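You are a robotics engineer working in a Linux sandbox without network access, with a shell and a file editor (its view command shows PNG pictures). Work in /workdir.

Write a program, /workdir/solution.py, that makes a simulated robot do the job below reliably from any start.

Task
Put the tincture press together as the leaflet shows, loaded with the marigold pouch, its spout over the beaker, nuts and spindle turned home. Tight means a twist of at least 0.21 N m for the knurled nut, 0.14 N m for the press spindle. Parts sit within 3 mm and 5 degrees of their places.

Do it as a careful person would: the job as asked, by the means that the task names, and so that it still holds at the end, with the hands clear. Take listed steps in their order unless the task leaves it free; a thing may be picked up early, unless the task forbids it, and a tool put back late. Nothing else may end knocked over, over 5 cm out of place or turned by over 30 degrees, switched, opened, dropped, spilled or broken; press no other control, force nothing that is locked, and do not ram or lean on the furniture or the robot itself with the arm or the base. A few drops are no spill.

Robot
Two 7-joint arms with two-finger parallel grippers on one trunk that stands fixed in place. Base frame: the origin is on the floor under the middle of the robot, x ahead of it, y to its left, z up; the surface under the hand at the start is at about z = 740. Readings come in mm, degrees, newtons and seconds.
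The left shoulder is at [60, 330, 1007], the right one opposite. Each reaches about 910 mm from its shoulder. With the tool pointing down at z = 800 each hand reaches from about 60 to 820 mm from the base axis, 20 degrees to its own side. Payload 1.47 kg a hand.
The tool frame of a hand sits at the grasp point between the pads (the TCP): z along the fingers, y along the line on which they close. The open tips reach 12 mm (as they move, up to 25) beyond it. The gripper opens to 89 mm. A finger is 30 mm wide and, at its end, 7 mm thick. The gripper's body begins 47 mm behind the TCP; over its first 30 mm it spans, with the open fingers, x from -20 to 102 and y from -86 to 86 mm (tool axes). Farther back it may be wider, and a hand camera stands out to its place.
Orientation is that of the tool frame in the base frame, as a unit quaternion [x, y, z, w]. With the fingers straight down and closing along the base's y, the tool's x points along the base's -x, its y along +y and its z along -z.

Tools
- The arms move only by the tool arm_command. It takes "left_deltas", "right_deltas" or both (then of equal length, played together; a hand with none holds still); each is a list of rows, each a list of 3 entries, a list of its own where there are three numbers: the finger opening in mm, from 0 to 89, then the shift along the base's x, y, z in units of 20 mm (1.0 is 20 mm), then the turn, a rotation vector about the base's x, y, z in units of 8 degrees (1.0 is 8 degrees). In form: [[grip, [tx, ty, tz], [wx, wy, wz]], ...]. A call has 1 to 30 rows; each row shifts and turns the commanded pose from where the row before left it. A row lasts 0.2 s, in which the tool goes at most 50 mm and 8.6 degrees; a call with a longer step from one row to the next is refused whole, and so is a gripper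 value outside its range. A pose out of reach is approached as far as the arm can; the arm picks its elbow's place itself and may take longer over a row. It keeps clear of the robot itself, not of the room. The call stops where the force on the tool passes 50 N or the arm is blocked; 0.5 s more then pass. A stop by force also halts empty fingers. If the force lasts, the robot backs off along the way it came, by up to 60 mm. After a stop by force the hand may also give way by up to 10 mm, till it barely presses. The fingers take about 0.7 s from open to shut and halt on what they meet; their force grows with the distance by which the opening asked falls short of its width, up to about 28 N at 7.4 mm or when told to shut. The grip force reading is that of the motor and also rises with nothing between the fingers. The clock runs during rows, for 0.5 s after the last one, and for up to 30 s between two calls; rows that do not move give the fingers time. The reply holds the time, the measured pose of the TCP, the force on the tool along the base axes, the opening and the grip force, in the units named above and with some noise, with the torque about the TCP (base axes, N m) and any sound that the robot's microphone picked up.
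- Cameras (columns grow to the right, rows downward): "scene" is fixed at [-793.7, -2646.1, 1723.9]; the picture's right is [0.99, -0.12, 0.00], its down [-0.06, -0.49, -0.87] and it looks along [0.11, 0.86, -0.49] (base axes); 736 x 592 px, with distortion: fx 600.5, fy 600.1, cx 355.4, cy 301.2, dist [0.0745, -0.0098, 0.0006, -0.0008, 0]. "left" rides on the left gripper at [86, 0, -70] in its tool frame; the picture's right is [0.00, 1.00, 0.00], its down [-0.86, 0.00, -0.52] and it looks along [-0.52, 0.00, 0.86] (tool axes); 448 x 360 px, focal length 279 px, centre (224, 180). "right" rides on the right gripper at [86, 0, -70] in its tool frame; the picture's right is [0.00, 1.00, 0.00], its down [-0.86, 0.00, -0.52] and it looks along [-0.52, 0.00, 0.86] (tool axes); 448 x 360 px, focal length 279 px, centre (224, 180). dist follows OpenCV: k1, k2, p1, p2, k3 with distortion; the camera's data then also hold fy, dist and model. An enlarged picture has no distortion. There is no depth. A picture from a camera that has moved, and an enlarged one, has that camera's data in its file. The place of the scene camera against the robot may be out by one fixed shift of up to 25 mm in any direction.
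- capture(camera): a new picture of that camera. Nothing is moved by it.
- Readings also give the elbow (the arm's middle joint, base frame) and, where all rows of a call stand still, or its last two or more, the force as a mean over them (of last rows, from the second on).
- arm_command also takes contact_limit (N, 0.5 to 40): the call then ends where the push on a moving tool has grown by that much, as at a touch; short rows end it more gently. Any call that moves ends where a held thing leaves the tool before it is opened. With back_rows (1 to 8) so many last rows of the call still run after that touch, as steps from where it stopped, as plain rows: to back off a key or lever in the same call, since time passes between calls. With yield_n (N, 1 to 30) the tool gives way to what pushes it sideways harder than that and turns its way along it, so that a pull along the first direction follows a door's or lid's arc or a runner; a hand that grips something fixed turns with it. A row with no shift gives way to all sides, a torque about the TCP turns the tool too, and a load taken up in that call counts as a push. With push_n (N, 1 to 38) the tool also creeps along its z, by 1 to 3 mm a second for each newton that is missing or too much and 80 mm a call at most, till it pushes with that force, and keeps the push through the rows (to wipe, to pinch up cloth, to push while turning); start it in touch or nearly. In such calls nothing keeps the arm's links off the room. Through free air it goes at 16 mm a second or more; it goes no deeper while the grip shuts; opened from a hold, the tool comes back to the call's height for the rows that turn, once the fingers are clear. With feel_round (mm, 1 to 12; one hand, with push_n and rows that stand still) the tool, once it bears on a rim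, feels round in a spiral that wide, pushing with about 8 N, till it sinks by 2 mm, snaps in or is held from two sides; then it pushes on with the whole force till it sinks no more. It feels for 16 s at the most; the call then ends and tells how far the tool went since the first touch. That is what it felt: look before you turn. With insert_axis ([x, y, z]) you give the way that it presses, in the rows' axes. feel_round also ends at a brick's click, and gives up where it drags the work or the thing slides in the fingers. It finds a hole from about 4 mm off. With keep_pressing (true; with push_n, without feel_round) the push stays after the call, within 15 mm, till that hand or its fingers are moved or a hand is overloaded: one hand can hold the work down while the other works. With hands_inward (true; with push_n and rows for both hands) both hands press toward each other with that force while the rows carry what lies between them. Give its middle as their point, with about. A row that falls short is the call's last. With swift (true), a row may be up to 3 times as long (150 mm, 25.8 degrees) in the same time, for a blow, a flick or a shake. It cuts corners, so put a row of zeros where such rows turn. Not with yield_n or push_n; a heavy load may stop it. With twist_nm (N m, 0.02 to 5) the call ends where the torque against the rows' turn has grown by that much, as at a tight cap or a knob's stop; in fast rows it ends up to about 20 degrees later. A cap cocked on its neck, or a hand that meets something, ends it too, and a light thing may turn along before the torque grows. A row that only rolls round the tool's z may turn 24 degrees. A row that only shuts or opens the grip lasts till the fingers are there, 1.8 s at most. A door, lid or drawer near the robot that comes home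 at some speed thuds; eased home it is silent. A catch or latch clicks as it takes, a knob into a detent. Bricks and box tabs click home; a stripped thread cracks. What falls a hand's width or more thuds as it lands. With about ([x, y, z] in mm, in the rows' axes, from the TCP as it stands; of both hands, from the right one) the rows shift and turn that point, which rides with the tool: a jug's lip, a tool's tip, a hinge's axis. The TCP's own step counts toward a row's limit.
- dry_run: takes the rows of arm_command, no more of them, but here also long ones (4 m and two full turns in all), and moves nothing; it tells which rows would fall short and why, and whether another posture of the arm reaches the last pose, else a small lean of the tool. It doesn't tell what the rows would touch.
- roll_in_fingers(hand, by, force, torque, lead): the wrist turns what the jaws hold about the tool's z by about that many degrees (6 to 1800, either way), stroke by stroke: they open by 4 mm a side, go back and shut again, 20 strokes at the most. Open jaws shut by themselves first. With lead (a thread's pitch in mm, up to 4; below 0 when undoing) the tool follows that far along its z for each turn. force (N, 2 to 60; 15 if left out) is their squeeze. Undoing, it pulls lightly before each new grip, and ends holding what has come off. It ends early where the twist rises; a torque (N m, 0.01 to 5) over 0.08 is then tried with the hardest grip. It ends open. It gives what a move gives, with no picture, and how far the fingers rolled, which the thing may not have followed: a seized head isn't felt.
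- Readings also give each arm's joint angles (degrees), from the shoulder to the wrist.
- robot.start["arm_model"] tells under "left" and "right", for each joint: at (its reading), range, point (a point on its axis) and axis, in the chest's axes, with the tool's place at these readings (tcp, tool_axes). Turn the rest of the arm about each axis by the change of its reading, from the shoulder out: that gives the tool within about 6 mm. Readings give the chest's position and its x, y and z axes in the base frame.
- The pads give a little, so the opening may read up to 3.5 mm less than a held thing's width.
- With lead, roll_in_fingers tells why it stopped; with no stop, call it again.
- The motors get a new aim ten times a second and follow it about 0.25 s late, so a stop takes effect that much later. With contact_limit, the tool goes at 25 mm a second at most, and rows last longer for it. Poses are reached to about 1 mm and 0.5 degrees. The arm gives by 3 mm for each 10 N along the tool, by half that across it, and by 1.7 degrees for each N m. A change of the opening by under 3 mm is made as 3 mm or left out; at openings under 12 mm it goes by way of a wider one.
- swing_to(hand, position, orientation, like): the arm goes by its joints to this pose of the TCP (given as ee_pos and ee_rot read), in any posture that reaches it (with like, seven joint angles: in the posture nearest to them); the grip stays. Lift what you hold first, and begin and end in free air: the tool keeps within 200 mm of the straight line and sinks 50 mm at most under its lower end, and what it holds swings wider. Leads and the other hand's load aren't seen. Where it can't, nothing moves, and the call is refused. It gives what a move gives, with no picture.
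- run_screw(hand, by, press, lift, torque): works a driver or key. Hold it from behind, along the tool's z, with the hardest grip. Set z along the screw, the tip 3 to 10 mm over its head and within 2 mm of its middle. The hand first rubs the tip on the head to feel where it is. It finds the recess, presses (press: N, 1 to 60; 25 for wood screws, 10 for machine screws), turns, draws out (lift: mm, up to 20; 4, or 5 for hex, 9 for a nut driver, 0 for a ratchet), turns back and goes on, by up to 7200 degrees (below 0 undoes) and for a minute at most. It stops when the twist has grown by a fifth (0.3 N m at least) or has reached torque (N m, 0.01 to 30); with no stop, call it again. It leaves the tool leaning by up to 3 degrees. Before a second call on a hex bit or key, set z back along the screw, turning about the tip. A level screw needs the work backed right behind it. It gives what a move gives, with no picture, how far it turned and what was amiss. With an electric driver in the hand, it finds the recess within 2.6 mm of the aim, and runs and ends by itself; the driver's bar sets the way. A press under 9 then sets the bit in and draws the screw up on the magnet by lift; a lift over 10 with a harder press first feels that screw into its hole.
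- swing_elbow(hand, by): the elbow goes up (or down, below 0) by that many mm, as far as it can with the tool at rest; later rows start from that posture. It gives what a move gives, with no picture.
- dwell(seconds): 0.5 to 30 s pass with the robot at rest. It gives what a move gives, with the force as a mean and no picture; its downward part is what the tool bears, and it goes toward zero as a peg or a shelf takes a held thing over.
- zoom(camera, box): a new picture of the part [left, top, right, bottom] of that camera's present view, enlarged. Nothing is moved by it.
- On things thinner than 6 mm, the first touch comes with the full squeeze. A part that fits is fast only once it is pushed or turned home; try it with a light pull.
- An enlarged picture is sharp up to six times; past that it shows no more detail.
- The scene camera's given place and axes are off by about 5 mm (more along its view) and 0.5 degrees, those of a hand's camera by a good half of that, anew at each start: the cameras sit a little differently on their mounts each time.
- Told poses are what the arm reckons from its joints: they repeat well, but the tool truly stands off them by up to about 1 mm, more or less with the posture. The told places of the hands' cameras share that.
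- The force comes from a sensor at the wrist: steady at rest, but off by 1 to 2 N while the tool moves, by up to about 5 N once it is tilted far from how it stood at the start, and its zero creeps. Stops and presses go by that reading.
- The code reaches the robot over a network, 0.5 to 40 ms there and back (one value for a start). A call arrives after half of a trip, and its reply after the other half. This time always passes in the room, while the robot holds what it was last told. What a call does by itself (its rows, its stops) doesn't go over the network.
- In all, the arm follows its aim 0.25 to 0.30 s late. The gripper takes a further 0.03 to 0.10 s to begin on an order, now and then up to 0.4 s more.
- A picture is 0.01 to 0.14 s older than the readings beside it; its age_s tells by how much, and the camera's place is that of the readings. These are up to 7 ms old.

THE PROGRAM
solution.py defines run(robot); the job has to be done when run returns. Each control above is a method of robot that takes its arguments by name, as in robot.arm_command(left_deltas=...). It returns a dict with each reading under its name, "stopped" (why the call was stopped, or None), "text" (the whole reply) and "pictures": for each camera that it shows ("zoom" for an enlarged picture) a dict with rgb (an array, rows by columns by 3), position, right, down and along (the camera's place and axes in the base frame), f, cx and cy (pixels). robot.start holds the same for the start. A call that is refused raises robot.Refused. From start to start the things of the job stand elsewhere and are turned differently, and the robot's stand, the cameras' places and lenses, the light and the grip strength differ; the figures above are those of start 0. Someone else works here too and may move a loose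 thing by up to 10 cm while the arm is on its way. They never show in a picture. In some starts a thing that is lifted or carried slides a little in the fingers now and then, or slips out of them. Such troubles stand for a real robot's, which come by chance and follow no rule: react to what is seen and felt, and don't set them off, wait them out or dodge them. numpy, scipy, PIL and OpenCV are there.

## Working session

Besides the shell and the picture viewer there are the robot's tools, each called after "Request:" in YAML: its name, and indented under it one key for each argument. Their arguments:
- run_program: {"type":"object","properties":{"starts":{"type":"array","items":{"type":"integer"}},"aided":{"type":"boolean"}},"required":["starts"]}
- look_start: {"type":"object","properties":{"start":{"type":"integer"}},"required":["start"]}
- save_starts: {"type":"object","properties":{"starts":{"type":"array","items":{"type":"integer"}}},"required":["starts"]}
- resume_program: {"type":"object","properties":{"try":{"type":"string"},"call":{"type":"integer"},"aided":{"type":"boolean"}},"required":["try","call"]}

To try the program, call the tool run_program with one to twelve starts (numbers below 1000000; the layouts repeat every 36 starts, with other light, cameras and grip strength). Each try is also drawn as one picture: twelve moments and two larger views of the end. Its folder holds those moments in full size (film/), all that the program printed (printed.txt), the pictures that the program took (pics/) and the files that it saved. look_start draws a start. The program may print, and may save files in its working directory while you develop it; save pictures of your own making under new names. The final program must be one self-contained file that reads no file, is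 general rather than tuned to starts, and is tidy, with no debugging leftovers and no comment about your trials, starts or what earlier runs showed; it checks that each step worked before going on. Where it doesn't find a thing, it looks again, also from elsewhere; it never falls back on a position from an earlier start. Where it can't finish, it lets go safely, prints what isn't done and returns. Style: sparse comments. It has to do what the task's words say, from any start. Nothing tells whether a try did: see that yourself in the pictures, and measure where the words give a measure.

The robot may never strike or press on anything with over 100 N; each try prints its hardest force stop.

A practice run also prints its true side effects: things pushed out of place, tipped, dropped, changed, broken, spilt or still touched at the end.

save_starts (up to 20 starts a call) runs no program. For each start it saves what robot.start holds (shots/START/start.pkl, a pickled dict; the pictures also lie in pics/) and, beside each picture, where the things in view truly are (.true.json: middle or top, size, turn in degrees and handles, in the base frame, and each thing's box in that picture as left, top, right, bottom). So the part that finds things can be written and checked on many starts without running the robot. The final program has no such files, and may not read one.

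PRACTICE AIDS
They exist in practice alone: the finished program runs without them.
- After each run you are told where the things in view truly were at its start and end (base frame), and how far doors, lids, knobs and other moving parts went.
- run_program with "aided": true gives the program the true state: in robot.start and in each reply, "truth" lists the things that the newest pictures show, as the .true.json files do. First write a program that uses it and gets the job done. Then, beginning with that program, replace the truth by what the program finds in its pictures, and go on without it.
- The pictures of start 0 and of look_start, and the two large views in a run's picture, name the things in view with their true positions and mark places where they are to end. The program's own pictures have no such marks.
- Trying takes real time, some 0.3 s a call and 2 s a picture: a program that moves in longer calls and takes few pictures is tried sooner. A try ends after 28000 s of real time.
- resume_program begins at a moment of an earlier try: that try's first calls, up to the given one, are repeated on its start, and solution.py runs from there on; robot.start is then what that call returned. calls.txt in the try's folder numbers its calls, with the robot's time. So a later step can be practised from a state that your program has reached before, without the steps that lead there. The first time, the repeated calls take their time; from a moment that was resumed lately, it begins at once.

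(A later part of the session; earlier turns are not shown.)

```bash
cd /workdir && ls -la . src dev && cat src/a_head.py src/b_shape.py
```

```text
.:
total 80
drwxr-xr-x  9 agent agent  4096 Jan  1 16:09 .
drwxr-xr-x 22 root  root   4096 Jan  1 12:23 ..
drwxr-xr-x  2 agent agent  4096 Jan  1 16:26 __pycache__
drwxr-xr-x  2 agent agent  4096 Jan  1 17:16 dev
drwxr-xr-x  2 agent agent  4096 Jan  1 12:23 pics
drwxr-xr-x 48 agent agent  4096 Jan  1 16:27 runs
drwxr-xr-x 38 agent agent  4096 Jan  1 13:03 shots
-rw-r--r--  1 agent agent 41177 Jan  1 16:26 solution.py
drwxr-xr-x  2 agent agent  4096 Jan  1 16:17 src
drwxr-xr-x  3 agent agent  4096 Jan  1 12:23 start0

dev:
total 128
drwxr-xr-x 2 agent agent 4096 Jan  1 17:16 .
drwxr-xr-x 9 agent agent 4096 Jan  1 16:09 ..
-rw-r--r-- 1 agent agent 2278 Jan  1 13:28 ba.py
-rw-r--r-- 1 agent agent 2659 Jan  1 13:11 base.py
-rwxr-xr-x 1 agent agent  287 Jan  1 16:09 build.sh
-rw-r--r-- 1 agent agent 2378 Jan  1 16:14 collect.py
-rw-r--r-- 1 agent agent 3154 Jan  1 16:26 collect2.py
-rw-r--r-- 1 agent agent 2776 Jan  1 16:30 curves.py
-rw-r--r-- 1 agent agent 1153 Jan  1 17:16 data.py
-rw-r--r-- 1 agent agent 1488 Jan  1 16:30 data2.py
-rw-r--r-- 1 agent agent 1700 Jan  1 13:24 exp.py
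-rw-r--r-- 1 agent agent 2636 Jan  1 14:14 exp2.py
-rw-r--r-- 1 agent agent  925 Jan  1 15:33 fing.pkl
-rw-r--r-- 1 agent agent 2799 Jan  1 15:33 fing.py
-rw-r--r-- 1 agent agent 1593 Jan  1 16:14 hook.py
-rw-r--r-- 1 agent agent  925 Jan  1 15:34 joint.pkl
-rw-r--r-- 1 agent agent 2683 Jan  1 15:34 joint.py
-rw-r--r-- 1 agent agent 1295 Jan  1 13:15 kin.py
-rw-r--r-- 1 agent agent 1213 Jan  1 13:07 lay.py
-rw-r--r-- 1 agent agent 1628 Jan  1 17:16 lib.py
-rw-r--r-- 1 agent agent 8005 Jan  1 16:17 m24.pkl
-rw-r--r-- 1 agent agent  537 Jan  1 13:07 mont.py
-rw-r--r-- 1 agent agent  805 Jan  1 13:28 mounts.pkl
-rw-r--r-- 1 agent agent 1533 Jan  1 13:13 rect.py
-rw-r--r-- 1 agent agent  212 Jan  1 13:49 showlog.sh
-rw-r--r-- 1 agent agent 1669 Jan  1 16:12 t1.py
-rw-r--r-- 1 agent agent 1440 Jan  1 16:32 t2.py
-rw-r--r-- 1 agent agent  957 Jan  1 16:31 t3.py
-rw-r--r-- 1 agent agent 1073 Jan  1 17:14 t4.py
-rw-r--r-- 1 agent agent 1554 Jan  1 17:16 t5.py

src:
total 64
drwxr-xr-x 2 agent agent  4096 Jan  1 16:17 .
drwxr-xr-x 9 agent agent  4096 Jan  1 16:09 ..
-rw-r--r-- 1 agent agent  2611 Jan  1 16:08 a_head.py
-rw-r--r-- 1 agent agent  6692 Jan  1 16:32 b_shape.py
-rw-r--r-- 1 agent agent  6494 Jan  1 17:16 c_parts.py
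-rw-r--r-- 1 agent agent 18162 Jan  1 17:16 d_see.py
-rw-r--r-- 1 agent agent  8158 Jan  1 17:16 e_arm.py
-rw-r--r-- 1 agent agent  6615 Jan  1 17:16 f_plan.py
"""Assembles the tincture press.  Lengths are in mm, angles in degrees, poses are 4 x 4 matrices."""
import functools
import itertools
from dataclasses import dataclass

import cv2
import numpy as np
from scipy import ndimage
from scipy.spatial.transform import Rotation

TABLE = 740.0
UP = np.array([0.0, 0.0, 1.0])


class Trouble(Exception):
    """A step did not work."""


# ---------------------------------------------------------------- poses

def pose(position=(0, 0, 0), turn=(0, 0, 0)):
    """A pose from a position and a rotation vector, or a stack of poses from stacks of them."""
    position, turn = np.broadcast_arrays(np.asarray(position, float), np.asarray(turn, float))
    T = np.tile(np.eye(4), (*position.shape[:-1], 1, 1))
    T[..., :3, :3] = Rotation.from_rotvec(np.radians(turn).reshape(-1, 3)).as_matrix().reshape(T[..., :3, :3].shape)
    T[..., :3, 3] = position
    return T


def spin(angle):
    return pose(turn=np.multiply.outer(angle, UP))


def tool_pose(position, yaw, tilt=0.0, roll=0.0):
    """Fingers down, the camera's side toward yaw; tilt swings the finger tips toward that side."""
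    T = spin(yaw) @ pose(turn=np.multiply.outer(tilt, (0, -1, 0)))
    return pose(position) @ T @ pose(turn=np.multiply.outer(np.add(roll, 180), (1, 0, 0)))


def tool_angles(T):
    yaw, pitch, roll = Rotation.from_matrix(T[:3, :3]).as_euler("ZYX", degrees=True)
    return np.array([yaw, -pitch, wrap(roll - 180)])


def inverse(T):
    return np.linalg.inv(T)


def apply(T, points):
    return np.asarray(points, float) @ np.swapaxes(T[..., :3, :3], -1, -2) + (T[:, None] if T.ndim > 2 else T)[..., :3, 3]


def raised(T, height):
    return pose(height * UP) @ T


def turned(T, turn, about):
    return pose(about, turn) @ pose(-np.asarray(about)) @ T


def turn_between(A, B):
    return Rotation.from_matrix(B[:3, :3] @ A[:3, :3].T).as_rotvec(degrees=True)


def bearing(v):
    return np.degrees(np.arctan2(v[..., 1], v[..., 0]))


def yaw_of(T):
    return bearing(T[..., :3, 0])


def lean_of(T):
    return float(np.degrees(np.arccos(np.clip(T[2, 2], -1, 1))))


def wrap(angle, period=360.0):
    return (angle + period / 2) % period - period / 2


def heading(angle):
    a = np.radians(angle)
    return np.stack([np.cos(a), np.sin(a), 0 * a], -1)


def length(v):
    return np.linalg.norm(v, axis=-1)


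def unit(v):
    return v / np.maximum(length(v), 1e-9)[..., None]


def grid(*axes):
    return np.stack(np.meshgrid(*axes, indexing="ij"), -1).reshape(-1, len(axes)).astype(float)


def span(reach, step):
    return np.arange(-reach, reach + step / 2, step)


# ---------------------------------------------------------------- shapes

class Shape:
    """A part in its own frame (origin at the middle of its foot): solids, and the edges that a picture shows."""

    def __init__(self, glass=False):
        self.drums, self.boxes, self.walls, self.sides, self.curves, self.details = [], [], [], [], [], []
        self.glass = glass

    def drum(self, radius, z0, z1, bore=0.0, at=(0, 0)):
        self.drums.append((*at, bore, radius, z0, z1))
        return self

    def box(self, x0, x1, y0, y1, z0, z1):
        self.boxes.append(np.sort([[x0, y0, z0], [x1, y1, z1]], 0).astype(float))
        return self

    def ring(self, radius, z, at=(0, 0), arc=(0, 360)):
        count = int(np.clip(radius * 3, 24, 72) * (arc[1] - arc[0]) / 360)
        out = heading(arc[0] + (np.arange(count) + 0.5) / count * (arc[1] - arc[0]))
        self.curves.append((radius * out + [*at, z], np.cross(UP, out)))
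        return self

    def line(self, a, b, spacing=3.0):
        a, b = np.array([a, b], float)
        count = max(3, int(length(b - a) / spacing))
        self.curves.append((a + (np.arange(count)[:, None] + 0.5) / count * (b - a), np.tile(unit(b - a), (count, 1))))
        return self

    def square(self, half, z):
        for out in heading(np.arange(4) * 90):
            middle, along = half * out + z * UP, 0.75 * half * np.cross(UP, out)
            self.line(middle - along, middle + along, half / 6)
        return self

    def side(self, a, b, z0, z1):
        """An upright face that runs from a to b with the solid on its left; its outline counts as an edge."""
        self.sides.append((*Shape().line((*a, 0), (*b, 0), 5).curves[0], z0, z1))
        return self

    def wall(self, radius, z0, z1, at=(0, 0)):
        self.walls.append((*at, radius, z0, z1))
        return self

    def edges(self, eye, close=False):
        """Points and tangents of the edges, with the outlines as seen from eye."""
        curves = self.curves + self.details * close
        for points, tangents, z0, z1 in self.sides:
            facing = np.cross(tangents[0], UP) @ (eye - points[0]) > 0
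            curves.append((points + (z0 if facing else z1) * UP, tangents))
        for x, y, radius, z0, z1 in self.walls:
            away = eye[:2] - (x, y)
            if length(away) > 1.6 * radius:
                zs = np.linspace(z0, z1, int(np.clip((z1 - z0) / 2, 5, 20)))
                for out in heading(bearing(away) + np.degrees(np.arccos(radius / length(away))) * np.array([-1, 1])):
                    curves.append(((x, y, 0) + radius * out + zs[:, None] * UP, np.tile(UP, (len(zs), 1))))
        return np.vstack([c[0] for c in curves]), np.vstack([c[1] for c in curves])

    def hides(self, points, eye, grow):
        """Which of the points its solids, grown by so much, hide from eye."""
        hidden = np.zeros(len(points), bool)
        if self.glass:
            return hidden
        ray = eye - points
        ray = np.where(np.abs(ray) < 1e-9, 1e-9, ray)
        for low, high in self.boxes:
            a, b = (low - grow - points) / ray, (high + grow - points) / ray
            enter, leave = np.minimum(a, b).max(1), np.maximum(a, b).min(1)
            hidden |= (enter < leave) & (leave > 0) & (enter < 1)
        for x, y, bore, radius, z0, z1 in self.drums:
            a, b = (z0 - grow - points[:, 2]) / ray[:, 2], (z1 + grow - points[:, 2]) / ray[:, 2]
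            enter, leave = np.maximum(np.minimum(a, b), 0), np.minimum(np.maximum(a, b), 1)
            start, way = points[:, :2] - (x, y), ray[:, :2]
            nearest = np.clip(-(start * way).sum(1) / (way * way).sum(1), enter, np.maximum(enter, leave))
            near, r0, r1 = (length(start + t[:, None] * way) for t in (nearest, enter, leave))
            hidden |= (enter < leave) & (near < radius + grow) & (np.maximum(r0, r1) > (bore - grow if bore else -1))
        return hidden

    def prisms(self, T):
        """The solids at pose T as rows of x, y, yaw, half sizes, radius, bore and top."""
        rows = [(x, y, z1, 0, 0, radius, bore) for x, y, bore, radius, _, z1 in self.drums]
        rows += [(*(low + high)[:2] / 2, high[2], *(high - low)[:2] / 2, 0, 0) for low, high in self.boxes]
        rows = np.array(rows, float)
        tops = apply(T, rows[:, :3])
        return np.column_stack([tops[:, :2], np.full(len(rows), yaw_of(T)), rows[:, 3:], tops[:, 2]])

    def underside(self):
        points = [(x, y, z0) + radius * heading(np.arange(0, 360, min(60, 600 / radius)))
                  for x, y, _, radius, z0, _ in self.drums]
        points += [grid(*(np.linspace(a, b, 2 + int((b - a) / 12)) for a, b in zip(low[:2], high[:2])), low[2:])
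                   for low, high in self.boxes]
        return np.vstack(points)


def finger_reach(gap):
    """How far the finger tips stand beyond the TCP."""
    return np.sqrt(55 ** 2 - (np.clip(gap, 0, 89) / 2 - 8.985) ** 2) - 30.04


def finger_shape(gap):
    shape, y, z = Shape(), gap / 2, finger_reach(gap)
    lines = [((-12, 0.12, -1.4), (11, 0.12, -1.4), 1.4), ((-14.5, 0.12, -5), (-14.5, 0.12, -34), 1.4),
             ((16.13, 7.04, -4), (16.13, 7.04, -9 if gap > 70 else -12 if gap > 30 else -26), 0.6),
             ((16.13, 2.8, -2.66), (16.13, 6.2, -2.66), 0.35)]
    if gap < 60:
        lines.append(((7.83, 14.07, -12), (7.83, 14.07, -30), 1.5))
    if gap < 30:
        lines.append(((7.83, 9.5, -11.47), (7.83, 12.3, -11.47), 0.35))
    for s in (-1, 1):
        for a, b, spacing in lines:
            shape.line(np.add(a, (0, y, z)) * (1, s, 1), np.add(b, (0, y, z)) * (1, s, 1), spacing)
        shape.box(-15, 16, s * y, s * (y + 7), z - 45, z - 1)
        shape.box(-8, 8, s * (y + 7), s * (y + 14), z - 45, z - 11)
        shape.box(-14, 14, s * (y + 2), s * (y + 50), -75, z - 35)
    return shape


def gripper_balls(gap):
    """The gripper and its camera as rows of x, y, z and radius in the tool frame."""
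    y, z = gap / 2, finger_reach(gap)
    half = [grid((-16, -8, 0, 8, 16), (y, y + 7), z - np.array([0, 12, 24, 36]), [0]),
            grid((-8, 0, 8), [y + 14], z - np.array([9, 19, 29]), [0]),
            np.linspace((0, y + 9, z - 44, 14), (0, 42 + 0.38 * gap, -41 - 0.3 * gap, 14), 4),
            np.linspace((0, 42 + 0.38 * gap, -41 - 0.3 * gap, 14), (0, 40, -100, 14), 4)[1:],
            [(4, 30, -70, 25), (4, 10, -70, 25), (0, 16, -110, 38), (0, 16, -135, 38)]]
    half = np.vstack(half)
    middle = [[(-45, 0, -92, 20), (-45, 0, -110, 20), (93, 0, -80, 23), (72, 0, -95, 14), (52, 0, -110, 14)],
              grid([0], [0], np.arange(-160, -281, -30), [43])]
    return np.vstack([half, half * (1, -1, 1, 1), *middle])
```

```bash
cd /workdir && cat src/c_parts.py
```

```text
# ---------------------------------------------------------------- the parts

RODS = ((0, 72), (0, -72))
ROD_TOP = 211.4


@dataclass(eq=False)
class Kind:
    name: str
    shape: Shape
    radius: float       # of the room that it takes on the table
    rings: list         # radius and height of the circles that it is spotted by
    probe: tuple        # radius and height of the circle where its colour is read
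    tint: tuple         # log of red to green and of blue to green against the table's, and their scatter
    period: float = 0   # the turn after which it looks the same; 0 if it is round
    width: float = 0    # between the fingers
    low: float = 0      # of the finger tips above its foot
    lift: float = 30    # till it is free of where it stood
    stand: float = 0    # of its foot above the table, in the rack


def base_shape():
    shape = Shape().drum(33, 0, 58).drum(40, 0, 16).box(-45, 50, -97, 97, 0, 13).box(-112, 0, -42, 42, 0, 13)
    shape.ring(33, 58).ring(40, 14).ring(22, 16, (-80.3, 0)).ring(24.8, 16, (-80.3, 0))
    shape.side((50, -76), (50, 76), 0, 13).side((-112, 24), (-112, -24), 0, 13)
    shape.side((28, 97), (-34, 97), 0, 13).side((-34, -97), (28, -97), 0, 13)
    shape.side((-49, 92), (-104, 43), 0, 13).side((-104, -43), (-49, -92), 0, 13)
    for at in RODS:
        shape.drum(10.9, 0, 58, at=at).ring(10.9, 58, at)
    return shape


def pan_shape():
    shape = Shape().drum(52.5, 0, 4).drum(52.5, 0, 20, 51).drum(4, 0, 12).box(-73, -52, -6.5, 6.5, 0, 12)
    shape.ring(52.5, 20, arc=(-170, 170)).ring(50.7, 20, arc=(-170, 170)).ring(4, 11.5)
    for s, at in zip((1, -1), RODS):
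        shape.drum(12, 0, 5, 4.5, at).box(-8, 8, s * 52, s * 66, 0, 5)
        shape.ring(12, 5, at, (s * 90 - 125, s * 90 + 125)).ring(4.35, 5, at)
        shape.line((-55, s * 6.5, 12), (-72, s * 6.5, 12), 1.5)
    return shape


def bar_shape():
    shape = Shape().box(-14, 14, -88, 88, 0, 16).drum(12, 16, 24, 6.4).ring(12, 24).ring(7.8, 24)
    for s, at in zip((1, -1), RODS):
        shape.ring(4.6, 16, at).side((s * 13.9, -s * 84), (s * 13.9, s * 84), 0, 16).side((s * 11, s * 88), (-s * 11, s * 88), 0, 16)
    return shape


def wheel_shape():
    shape = Shape().drum(38, 2, 8, 30).drum(35, 0, 10, 33).box(-12, 12, -12, 12, 0, 20)
    shape.ring(39, 5).ring(29, 5).square(12, 20).square(7.3, 20)
    for out in heading(np.arange(4) * 90):
        for across in (-4, 4):
            shape.line(*(r * out + across * np.cross(UP, out) + 5 * UP for r in (14, 27)))
    return shape


def drain_shape():
    shape = Shape().drum(26, 0, 12).ring(25, 12).ring(4.4, 12).wall(25.6, 1, 11)
    shape.details = round_shape(26, 12, [(r + step, 12) for r in (9.6, 13.6, 17.6, 21.6) for step in (0, 1.35)]).curves
    return shape


def spindle_shape():
    shape = Shape().drum(5, 0, 57).drum(6, 57, 85).drum(13.5, 85, 99).box(-4.9, 4.9, -4.9, 4.9, 99, 115)
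    shape.ring(13.7, 99).ring(13.8, 85.5).wall(14, 86, 98).wall(5, 36, 55).square(5, 115.2)
    for corner in 5 * np.sqrt(2) * heading(45 + np.arange(4) * 90):
        shape.line(corner + 101 * UP, corner + 114 * UP, 2)
    return shape


def round_shape(radius, height, rings, bore=0.0, wall=None, glass=False):
    shape = Shape(glass).drum(radius, 0, height, bore)
    for ring in rings:
        shape.ring(*ring)
    return shape.wall(radius, *wall) if wall else shape


GREY = (-0.15, 0.15, 0.2)
GOLD = (-0.03, -0.7, 0.2)
BASE = Kind("press base", base_shape(), 100, [(33, 58), (40, 14)], (22, 58), (-0.7, 0.1, 0.2), 360)
ROD = Kind("rod", Shape().drum(3.84, 58, ROD_TOP - 1).ring(3, ROD_TOP).wall(3.84, 120, 185), 4, [], (), ())
BEAKER = Kind("beaker", round_shape(21, 38, [(21, 38), (19.45, 38), (21, 0.5)], wall=(2, 36), glass=True), 21,
              [(20.2, 38)], (10, 10), (-0.05, 0.05, 0.25), width=41, low=21)
PAN = Kind("juice pan", pan_shape(), 60, [(52, 20)], (30, 4), GREY, 360, width=4.9, low=6)
DRAIN = Kind("drain plate", drain_shape(), 26, [(25.3, 12), (4.4, 12)], (24, 12), GREY, width=52, low=2.5)
BASKET = Kind("press basket", round_shape(29, 62, [(29.1, 62), (26.8, 62), (29, 0)], 26.7, (4, 58)), 29,
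              [(28, 62)], (28, 62), GREY, width=57.5, low=42)
POUCH = Kind("marigold pouch", Shape().drum(23.5, 6, 36).drum(20, 0, 42).ring(24.3, 28).ring(20.5, 42).wall(24.3, 12, 30), 25,
             [(23.5, 32)], (12, 42), (-0.05, -0.25, 0.12), width=46.5, low=28)
PLATE = Kind("pressing plate", round_shape(26, 8, [(26, 8), (26, 0.5), (11.9, 24), (7.8, 24), (12, 8)]).drum(12, 8, 24, 5.5).wall(12, 9, 23),
             26, [(26, 8), (12, 24), (8, 24)], (20, 8), GREY, width=23.7, low=10)
TUBE = Kind("spacer tube", round_shape(9, 112, [(8.9, 112), (5.85, 112), (9, 0)], 4.7, (6, 108)), 9,
            [(9, 112), (5.5, 112)], (7.5, 112), GREY, width=17.6, low=91, lift=55, stand=8)
BAR = Kind("crossbar", bar_shape(), 20, [(12, 24), (7.5, 24)], (10, 24), GOLD, 180, width=28, low=2.5)
NUT = Kind("knurled nut", Shape().drum(13.5, 5, 15).drum(13, 5, 16, 4.3).drum(9, 0, 5).ring(13.05, 16).ring(4.3, 16).ring(13.7, 5).wall(14, 6, 14),
           14, [(13.5, 16), (4.3, 16)], (9, 16), GOLD, width=27.7, low=3.5)
SPINDLE = Kind("press spindle", spindle_shape(), 14, [(13.7, 99)], (10.5, 99), GREY, 90, width=27.7, low=83, lift=45, stand=4)
WHEEL = Kind("handwheel", wheel_shape(), 39, [(39, 5), (29, 5)], (34, 9), (0.9, 0.15, 0.3), 90, width=23.9, low=11.5)


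@dataclass(eq=False)
class Step:
    kind: Kind
    onto: Kind
    seat: tuple         # of its foot in the frame of that part, where it is let go
    depth: float        # that it slides on
    sink: float = 0     # that it goes on from there, by its weight or its thread
    pitch: float = 0
    tight: float = 0    # N m


LEAFLET = (
    Step(BEAKER, BASE, (-80.3, 0, 14), 3),
    Step(PAN, BASE, (0, 0, 58), ROD_TOP - 58),
    Step(DRAIN, PAN, (0, 0, 4), 8),
    Step(BASKET, DRAIN, (0, 0, 0), 12),
    Step(POUCH, BASKET, (0, 0, 34), 28, 22),
    Step(PLATE, BASKET, (0, 0, 54), 8),
    *(Step(TUBE, BASE, (*at, 63), ROD_TOP - 63) for at in RODS),
    Step(BAR, BASE, (0, 0, 175), ROD_TOP - 175),
    *(Step(NUT, BASE, (*at, 198.5), ROD_TOP - 198.5, 7.5, 1.25, 0.21) for at in RODS),
    Step(SPINDLE, BAR, (0, 0, -34), 58, 11, 3, 0.14),
    Step(WHEEL, SPINDLE, (0, 0, 99), 16),
)


class Part:
    def __init__(self, kind, place, seated=False):
        self.kind, self.shape, self.place, self.seated = kind, kind.shape, place, seated

    @property
    def at(self):
        return self.place[:3, 3]
```

```bash
cd /workdir && cat src/d_see.py
```

```text
# ---------------------------------------------------------------- pictures

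def sample(image, pixels):
    flat = pixels.reshape(-1, 2).astype(np.float32)
    rows = np.resize(flat, (-(-len(flat) // 1000), 1000, 2))
    values = cv2.remap(image, rows, None, cv2.INTER_LINEAR, borderMode=cv2.BORDER_REPLICATE)
    return values.reshape(len(rows) * 1000, -1)[:len(flat)].reshape(*pixels.shape[:-1], -1)


def edge_field(tone, blur):
    """Cosine and sine of twice the direction across the edge at each pixel, fading where it is faint."""
    smooth = cv2.GaussianBlur(tone, (0, 0), blur)
    gx, gy = (cv2.Sobel(smooth, -1, *order, scale=1 / 8) for order in ((1, 0), (0, 1)))
    xx, yy, xy = (np.einsum("ijk,ijk->ij", a, b) for a, b in ((gx, gx), (gy, gy), (gx, gy)))
    field = cv2.GaussianBlur(np.dstack([xx - yy, 2 * xy, xx + yy]), (0, 0), blur)
    return field[..., :2] / (field[..., 2:] + 0.05 / (0.64 + blur ** 2))


def chroma(rgb):
    logs = np.log(rgb.astype(np.float32) + 4)
    return logs[..., ::2] - logs[..., 1:2]


def told_camera(data):
    T = pose(data["position"])
    T[:3, :3] = Rotation.from_matrix(np.stack([data[axis] for axis in ("right", "down", "along")], 1)).as_matrix()
    return T


class Picture:
    def __init__(self, data, arm):
        self.rgb, self.f = data["rgb"], data["f"]
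        self.centre = np.array([data["cx"], data["cy"]]) - 0.5
        self.told = told_camera(data)
        self.arm, self.tool, self.fingers = arm, self.told @ inverse(arm.camera), finger_shape(arm.gap)
        self.load, self.grasp = arm.load, arm.grasp
        self.fields = {}

    def tone(self):
        return cv2.GaussianBlur(np.sqrt(self.rgb.astype(np.float32) + 4), (0, 0), 0.8)

    @property
    def camera(self):
        return self.told @ self.arm.mount

    @property
    def eye(self):
        return self.camera[:3, 3]

    def project(self, points):
        local = (points - self.eye) @ self.camera[:3, :3]
        return self.centre + self.f * local[..., :2] / np.maximum(local[..., 2:], 1.0)

    def lift(self, pixels, z):
        """The points at height z that these pixels show."""
        flat = (np.asarray(pixels, float) - self.centre) / self.f
        rays = np.concatenate([flat, np.ones_like(flat[..., :1])], -1) @ self.camera[:3, :3].T
        return self.eye + rays * ((z - self.eye[2]) / np.minimum(rays[..., 2:], -0.05))

    def scale(self, point):
        """Pixels to the mm at this point."""
        return self.f / max((point - self.eye) @ self.camera[:3, 2], 20.0)

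    def inside(self, pixels):
        return ((pixels > 4) & (pixels < np.array(self.rgb.shape[1::-1]) - 5)).all(-1)

    def shows(self, points, parts=()):
        """Which of the points lie in view and behind neither the fingers, what they hold, nor one of the parts."""
        seen = self.inside(self.project(points))
        solids = [(self.fingers, self.tool, 0.8), *((part.shape, part.place, -0.4) for part in parts)]
        if self.load and self.load not in parts:
            solids.append((self.load.shape, self.tool @ self.grasp, 1.5))
        for shape, place, grow in solids:
            if seen.any():
                back = inverse(place)
                seen[seen] = ~shape.hides(apply(back, points[seen]), apply(back, self.eye), grow)
        return seen

    def edges_of(self, parts, others=()):
        points, tangents = [], []
        for part in parts:
            p, t = part.shape.edges(apply(inverse(part.place), self.eye), bool(self.scale(part.at) > 2.5))
            points.append(apply(part.place, p))
            tangents.append(t @ part.place[:3, :3].T)
        points, tangents = np.vstack(points), np.vstack(tangents)
        seen = self.shows(points, [*parts, *(other for other in others if other not in parts)])
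        return points[seen], tangents[seen]

    def normals(self, points, tangents):
        along = unit(self.project(points + 0.2 * tangents) - self.project(points))
        return np.stack([-along[..., 1], along[..., 0]], -1)

    def support(self, points, tangents, blur):
        """For each edge point, from -1 to 1, how well an edge of the picture runs within about blur mm of it."""
        blur = float(np.clip(np.round(blur * self.scale(points.reshape(-1, 3).mean(0))), 0.6, 12))
        if blur not in self.fields:
            self.fields[blur] = edge_field(self.tone, blur)
        field, (x, y) = sample(self.fields[blur], self.project(points)), np.moveaxis(self.normals(points, tangents), -1, 0)
        return field[..., 0] * (x * x - y * y) + field[..., 1] * 2 * x * y

    def find_edges(self, pixels, normals, reach):
        """The strongest edge within reach pixels along each normal: its offset and its strength."""
        step = max(0.5, reach / 16)
        offsets = span(reach + 2 * step, step)
        along = np.stack([normals[:, 1], -normals[:, 0]], 1)
        probes = pixels[:, None] + offsets[:, None] * normals[:, None]
        profile = sum(sample(self.tone, probes + k * along[:, None]) for k in (-1.5, 0, 1.5)) / 3
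        slope = length(profile[:, 2:] - profile[:, :-2]) / (2 * step)
        before, here, after = slope[:, :-2], slope[:, 1:-1], slope[:, 2:]
        peak = (here >= before) & (here > after)
        offsets = offsets[2:-2]
        best = np.argmax(peak * np.sqrt(here) * np.exp(-0.5 * (offsets / (0.7 * reach)) ** 2), 1)
        a, b, c = (v[np.arange(len(best)), best] for v in (before, here, after))
        shift = np.clip(0.5 * (a - c) / np.minimum(a - 2 * b + c, -1e-6), -0.5, 0.5)
        return offsets[best] + shift * step, np.where(peak.any(1), b, 0.0)


def adjust(model, spread, reaches):
    """Finds the small change that lays a model's edges on those of the pictures.

    model(change) gives a list of (picture, place, tangents), where place(change) gives the edge points; spread is
    how large each entry of the change is expected to be; reaches are the search widths in mm, one for each round.
    Returns the change and the share of the edge points that agree with it.
    """
    spread = np.array(spread, float)
    change = np.zeros(len(spread))
    free = np.flatnonzero(spread)
    agree = 0.0
    for reach in reaches:
        found = []
        for picture, place, tangents in model(change):
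            if len(tangents) < 6:
                continue
            points = place(change)
            pixels, normals = picture.project(points), picture.normals(points, tangents)
            scale = picture.scale(points.mean(0))
            width = max(reach * scale, 2.0)
            offset, strength = picture.find_edges(pixels, normals, width)
            moved = [picture.project(place(change + 0.02 * np.eye(len(change))[k])) - pixels for k in free]
            slope = np.stack([(m * normals).sum(1) for m in moved], 1) / 0.02 / scale
            clear = strength ** 2 / (strength ** 2 + 0.12 ** 2)
            found.append((offset / scale, slope, clear, clear / (1 + len(points) / 60), np.full(len(points), width / scale)))
        if not found:
            return change, 0.0
        miss, slope, clear, weight, size = (np.concatenate(column) for column in zip(*found))
        step = np.zeros(len(free))
        for narrowing in (0.8, 0.5, 0.35, 0.25):
            w = weight / (1 + ((miss - slope @ step) / (narrowing * size)) ** 2) ** 2 / (0.6 * size) ** 2
            normal = slope.T @ (slope * w[:, None]) + np.diag(spread[free] ** -2.0)
            step = np.linalg.solve(normal, slope.T @ (w * miss) - change[free] / spread[free] ** 2)
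        change[free] += step
        agree = float(np.mean((np.abs(miss - slope @ step) < 0.55 * size) & (clear > 0.3)))
    return change, agree


def refine(parts, pictures, others, spread, reaches=(2, 1.2, 0.7, 0.5), frame=None):
    """Moves the parts as one body, by shifts and turns in frame, till they fit the pictures; returns how well."""
    frame = parts[0].place if frame is None else frame
    starts = [inverse(frame) @ part.place for part in parts]

    def move(change):
        there = frame @ pose(change[:3], change[3:])
        for part, start in zip(parts, starts):
            part.place = there @ start
        return there

    def model(change):
        back = inverse(move(change))
        for picture in pictures:
            points, tangents = picture.edges_of(parts, others)
            yield picture, lambda c, home=apply(back, points): apply(frame @ pose(c[:3], c[3:]), home), tangents

    change, agree = adjust(model, spread, reaches)
    move(change)
    return agree


def rate(parts, pictures, others, motions, blur):
    """How well the pictures bear out the parts' edges after each of these motions."""
    total, count = np.zeros(len(motions)), 10
    for picture in pictures:
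        points, tangents = picture.edges_of(parts, others)
        if len(points):
            thin = 1 + len(points) * len(motions) // 150000
            turn = np.swapaxes(motions[:, :3, :3], 1, 2)
            total += thin * picture.support(apply(motions, points[::thin]), tangents[::thin] @ turn, blur).sum(1)
            count += len(points)
    return total / count


def search(parts, pictures, others, changes, blur, frame=None):
    """Moves the parts by the best of these changes (shifts and turns in frame); returns its rating."""
    frame = parts[0].place if frame is None else frame
    motions = frame @ pose(changes[:, :3], changes[:, 3:]) @ inverse(frame)
    rating = rate(parts, pictures, others, motions, blur)
    for part in parts:
        part.place = motions[rating.argmax()] @ part.place
    return rating.max()


def calibrate(arm, finger_views, press=(), press_views=()):
    """Corrects the camera's place on the hand from pictures of the fingers and, if given, of the press."""
    def remounted(picture, change):
        return picture.camera @ inverse(pose(change[..., :3], change[..., 3:6])) @ inverse(picture.camera)

    def fingers(picture):
        points, tangents = picture.fingers.edges(picture.eye)
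        points, tangents = apply(picture.tool, points), tangents @ picture.tool[:3, :3].T
        inside = picture.inside(picture.project(points))
        return points[inside], tangents[inside]

    def shifted(change):
        return press[0].place @ pose(change[6:9], change[9] * UP) @ inverse(press[0].place)

    def model(_):
        for picture in finger_views:
            points, tangents = fingers(picture)
            yield picture, lambda c, view=picture, p=points: apply(remounted(view, c), p), tangents
        for picture in press_views:
            points, tangents = picture.edges_of(press)
            yield picture, lambda c, view=picture, p=points: apply(remounted(view, c) @ shifted(c), p), tangents

    if not press:
        changes, rating = grid(span(7, 1), span(7, 1), span(12, 2), [0], [0], [0]), 0
        for picture in finger_views:
            points, tangents = fingers(picture)
            rating += picture.support(apply(remounted(picture, changes), points[::2]), tangents[::2], 0.4).sum(1)
        arm.mount = pose(changes[rating.argmax(), :3])
    spread = [2, 2, 3, 0.3, 0.3, 0.3] + [3, 3, 3, 1] * bool(press)
    change, agree = adjust(model, spread, (3, 2, 1.2, 0.8, 0.5, 0.4, 0.4)[0 if press else 2:])
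    arm.mount = arm.mount @ pose(change[:3], change[3:6])
    if press:
        motion = shifted(change)
        for part in press:
            part.place = motion @ part.place
    return agree


def flat_changes(reach, step, turns=(0,)):
    return grid(span(reach, step), span(reach, step), [0], [0], [0], turns)


# ---------------------------------------------------------------- finding the parts

CELL = 1.25
NEAR_CORNER, FAR_CORNER = np.array([140, -700]), np.array([1060, 720])


def plane(low, high, z, cell):
    xs, ys = (np.arange(a, b, cell) for a, b in zip(low, high))
    return grid(xs, ys, [z]).reshape(len(xs), len(ys), 3)


def ring_kernels(radius):
    half = int(radius / CELL) + 3
    down, across = np.mgrid[-half:half + 1, -half:half + 1] * CELL
    weight, angle = np.exp(-0.5 * ((np.hypot(down, across) - radius) / 0.8) ** 2), 2 * np.arctan2(down, across)
    return [(weight * wave(angle) / weight.sum()).astype(np.float32) for wave in (np.cos, np.sin)]


def tint_miss(kind, at, picture):
    """How far the colour at this place is from the kind's, in units of its scatter."""
    radius, z = kind.probe
    points = at + z * UP + radius * heading(np.arange(0, 360, 15))
    tint = np.median(chroma(sample(picture.rgb, picture.project(points))), 0) - picture.arm.table_tint
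    return length(tint - kind.tint[:2]) / kind.tint[2]


def ring_centres(kind, picture, low, high):
    """Places between low and high where the picture shows the kind's circles, with a score for each."""
    (rows, columns), floor = picture.rgb.shape[:2], TABLE + kind.stand
    corners = picture.lift(grid((0, columns), (0, rows)), floor + kind.rings[0][1])[:, :2]
    low, high = np.maximum(low - kind.rings[0][0], corners.min(0)), np.minimum(high + kind.rings[0][0], corners.max(0))
    if (high - low).min() < 2 * kind.rings[0][0]:
        return []
    response = 0
    for z, rings in itertools.groupby(kind.rings, key=lambda ring: ring[1]):
        points = plane(low, high, floor + z, CELL)
        pixels = picture.project(points)
        field = edge_field(sample(picture.tone, pixels), 0.6) * picture.inside(pixels)[..., None]
        kernels = [ring_kernels(radius) for radius, _ in rings]
        response += sum(cv2.filter2D(field[..., k], -1, pair[k], borderType=cv2.BORDER_CONSTANT)
                        for pair in kernels for k in (0, 1)) / len(kind.rings)
    peaks = np.argwhere((response == cv2.dilate(response, np.ones((13, 13), np.uint8))) & (response > 0.3))
    peaks = sorted(map(tuple, peaks), key=lambda peak: -response[peak])[:25]
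    places = [np.array([*points[peak][:2], floor]) for peak in peaks]
    return [(response[peak] - 0.04 * tint_miss(kind, at, picture) ** 2, at) for peak, at in zip(peaks, places)]


def crowds(kind, at, part):
    """Whether a part of this kind at that place would stand inside the other part."""
    solids = part.shape.prisms(part.place)
    solids[:, 6] = 0
    return gaps(np.array([[*at[:2], 0.0, 0.0]]), solids).min() < 0.7 * min(kind.radius, 50)


def rating(parts, pictures, others, blur=0.4):
    return rate(parts, pictures, others, np.eye(4)[None], blur)[0]


def locate(part, pictures, others, reach):
    """Fits an upright part that stands within reach of where it is thought to be; returns its rating."""
    turning = bool(part.kind.period)
    search([part], pictures, others, flat_changes(reach, 1.5, span(6, 3) if turning else [0]), 1.2)
    search([part], pictures, others, flat_changes(2.4, 0.4), 0.3)
    refine([part], pictures, others, (1, 1, 0, 0, 0, 2 * turning), (1.2, 0.8, 0.5, 0.5))
    return rating([part], pictures, others)


def face(part, pictures, blur):
    """Turns a part to the yaw that its edges bear out best."""
    places = part.place @ spin(np.arange(0, part.kind.period or 1, 3))
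    part.place = max(places, key=lambda place: rating([Part(part.kind, place)], pictures, [], blur))


def spot(kind, pictures, others, low, high):
    """Likely parts of this kind between the corners low and high, as pairs of a score and a part."""
    marks = [(*mark, picture) for picture in pictures for mark in ring_centres(kind, picture, low, high)]
    tried, found = [], []
    for _, at, picture in sorted(marks, key=lambda mark: -mark[0]):
        if len(tried) == 5 or any(length(at - old) < 8 for old in tried) or any(crowds(kind, at, other) for other in others):
            continue
        tried.append(at)
        part = Part(kind, pose(at))
        face(part, [picture], 1.5)
        top = at + kind.probe[1] * UP + kind.probe[0] * heading(np.arange(0, 360, 45))
        fits = []
        for view in pictures:
            if view.shows(top, others).mean() > 0.7:
                seen = Part(kind, part.place)
                refine([seen], [view], others, (3, 3, 0, 0, 0, 3 * bool(kind.period)), (4, 2, 1.2))
                shift = inverse(part.place) @ seen.place
                fits.append((rating([seen], [view], others, 0.6), tint_miss(kind, seen.at, view), *shift[:3, 3], yaw_of(shift)))
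        if fits:
            typical = np.median(fits, 0)
            part.place = part.place @ pose(typical[2:5], typical[5] * UP)
            found.append((typical[0] - 0.02 * np.min(fits, 0)[1] ** 2, part))
    return found


def take_stock(kinds, pictures, known, low=NEAR_CORNER, high=FAR_CORNER):
    """Parts of these kinds, the clearest first; what the pictures don't show is left out."""
    candidates = [candidate for kind in dict.fromkeys(kinds) for candidate in spot(kind, pictures, known, low, high)]
    wanted, found = list(kinds), []
    for score, part in sorted(candidates, key=lambda candidate: -candidate[0]):
        if score > 0.42 and part.kind in wanted and not any(crowds(part.kind, part.at, other) for other in found):
            log("spotted", part.kind.name, score, part.at, yaw_of(part.place))  # DEV
            wanted.remove(part.kind)
            found.append(part)
    return found


def table_tint(pictures):
    points = plane((480, -300), (700, 300), TABLE, 8).reshape(-1, 3)
    return np.median(np.vstack([chroma(sample(view.rgb, view.project(points)))[view.shows(points)] for view in pictures]), 0)


def bare_table(cells, pictures):
    """Which cells belong to the stretch of smooth, table-coloured surface that the pictures show."""
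    points, bare = cells.reshape(-1, 3), False
    for picture in pictures:
        pixels, smooth = picture.project(points), cv2.GaussianBlur(picture.rgb, (0, 0), 1.2)
        texture = cv2.morphologyEx(np.log(smooth + np.float32(4)), cv2.MORPH_GRADIENT, np.ones((9, 9), np.uint8))
        plain = length(chroma(sample(smooth, pixels)) - picture.arm.table_tint) < 0.17
        bare = bare | (picture.shows(points) & plain & (sample(texture, pixels).max(1) < 0.2))
    labels, _ = ndimage.label(ndimage.binary_opening(bare.reshape(cells.shape[:2]), np.ones((3, 3))))
    return labels == np.bincount(labels.ravel(), minlength=2)[1:].argmax() + 1
```

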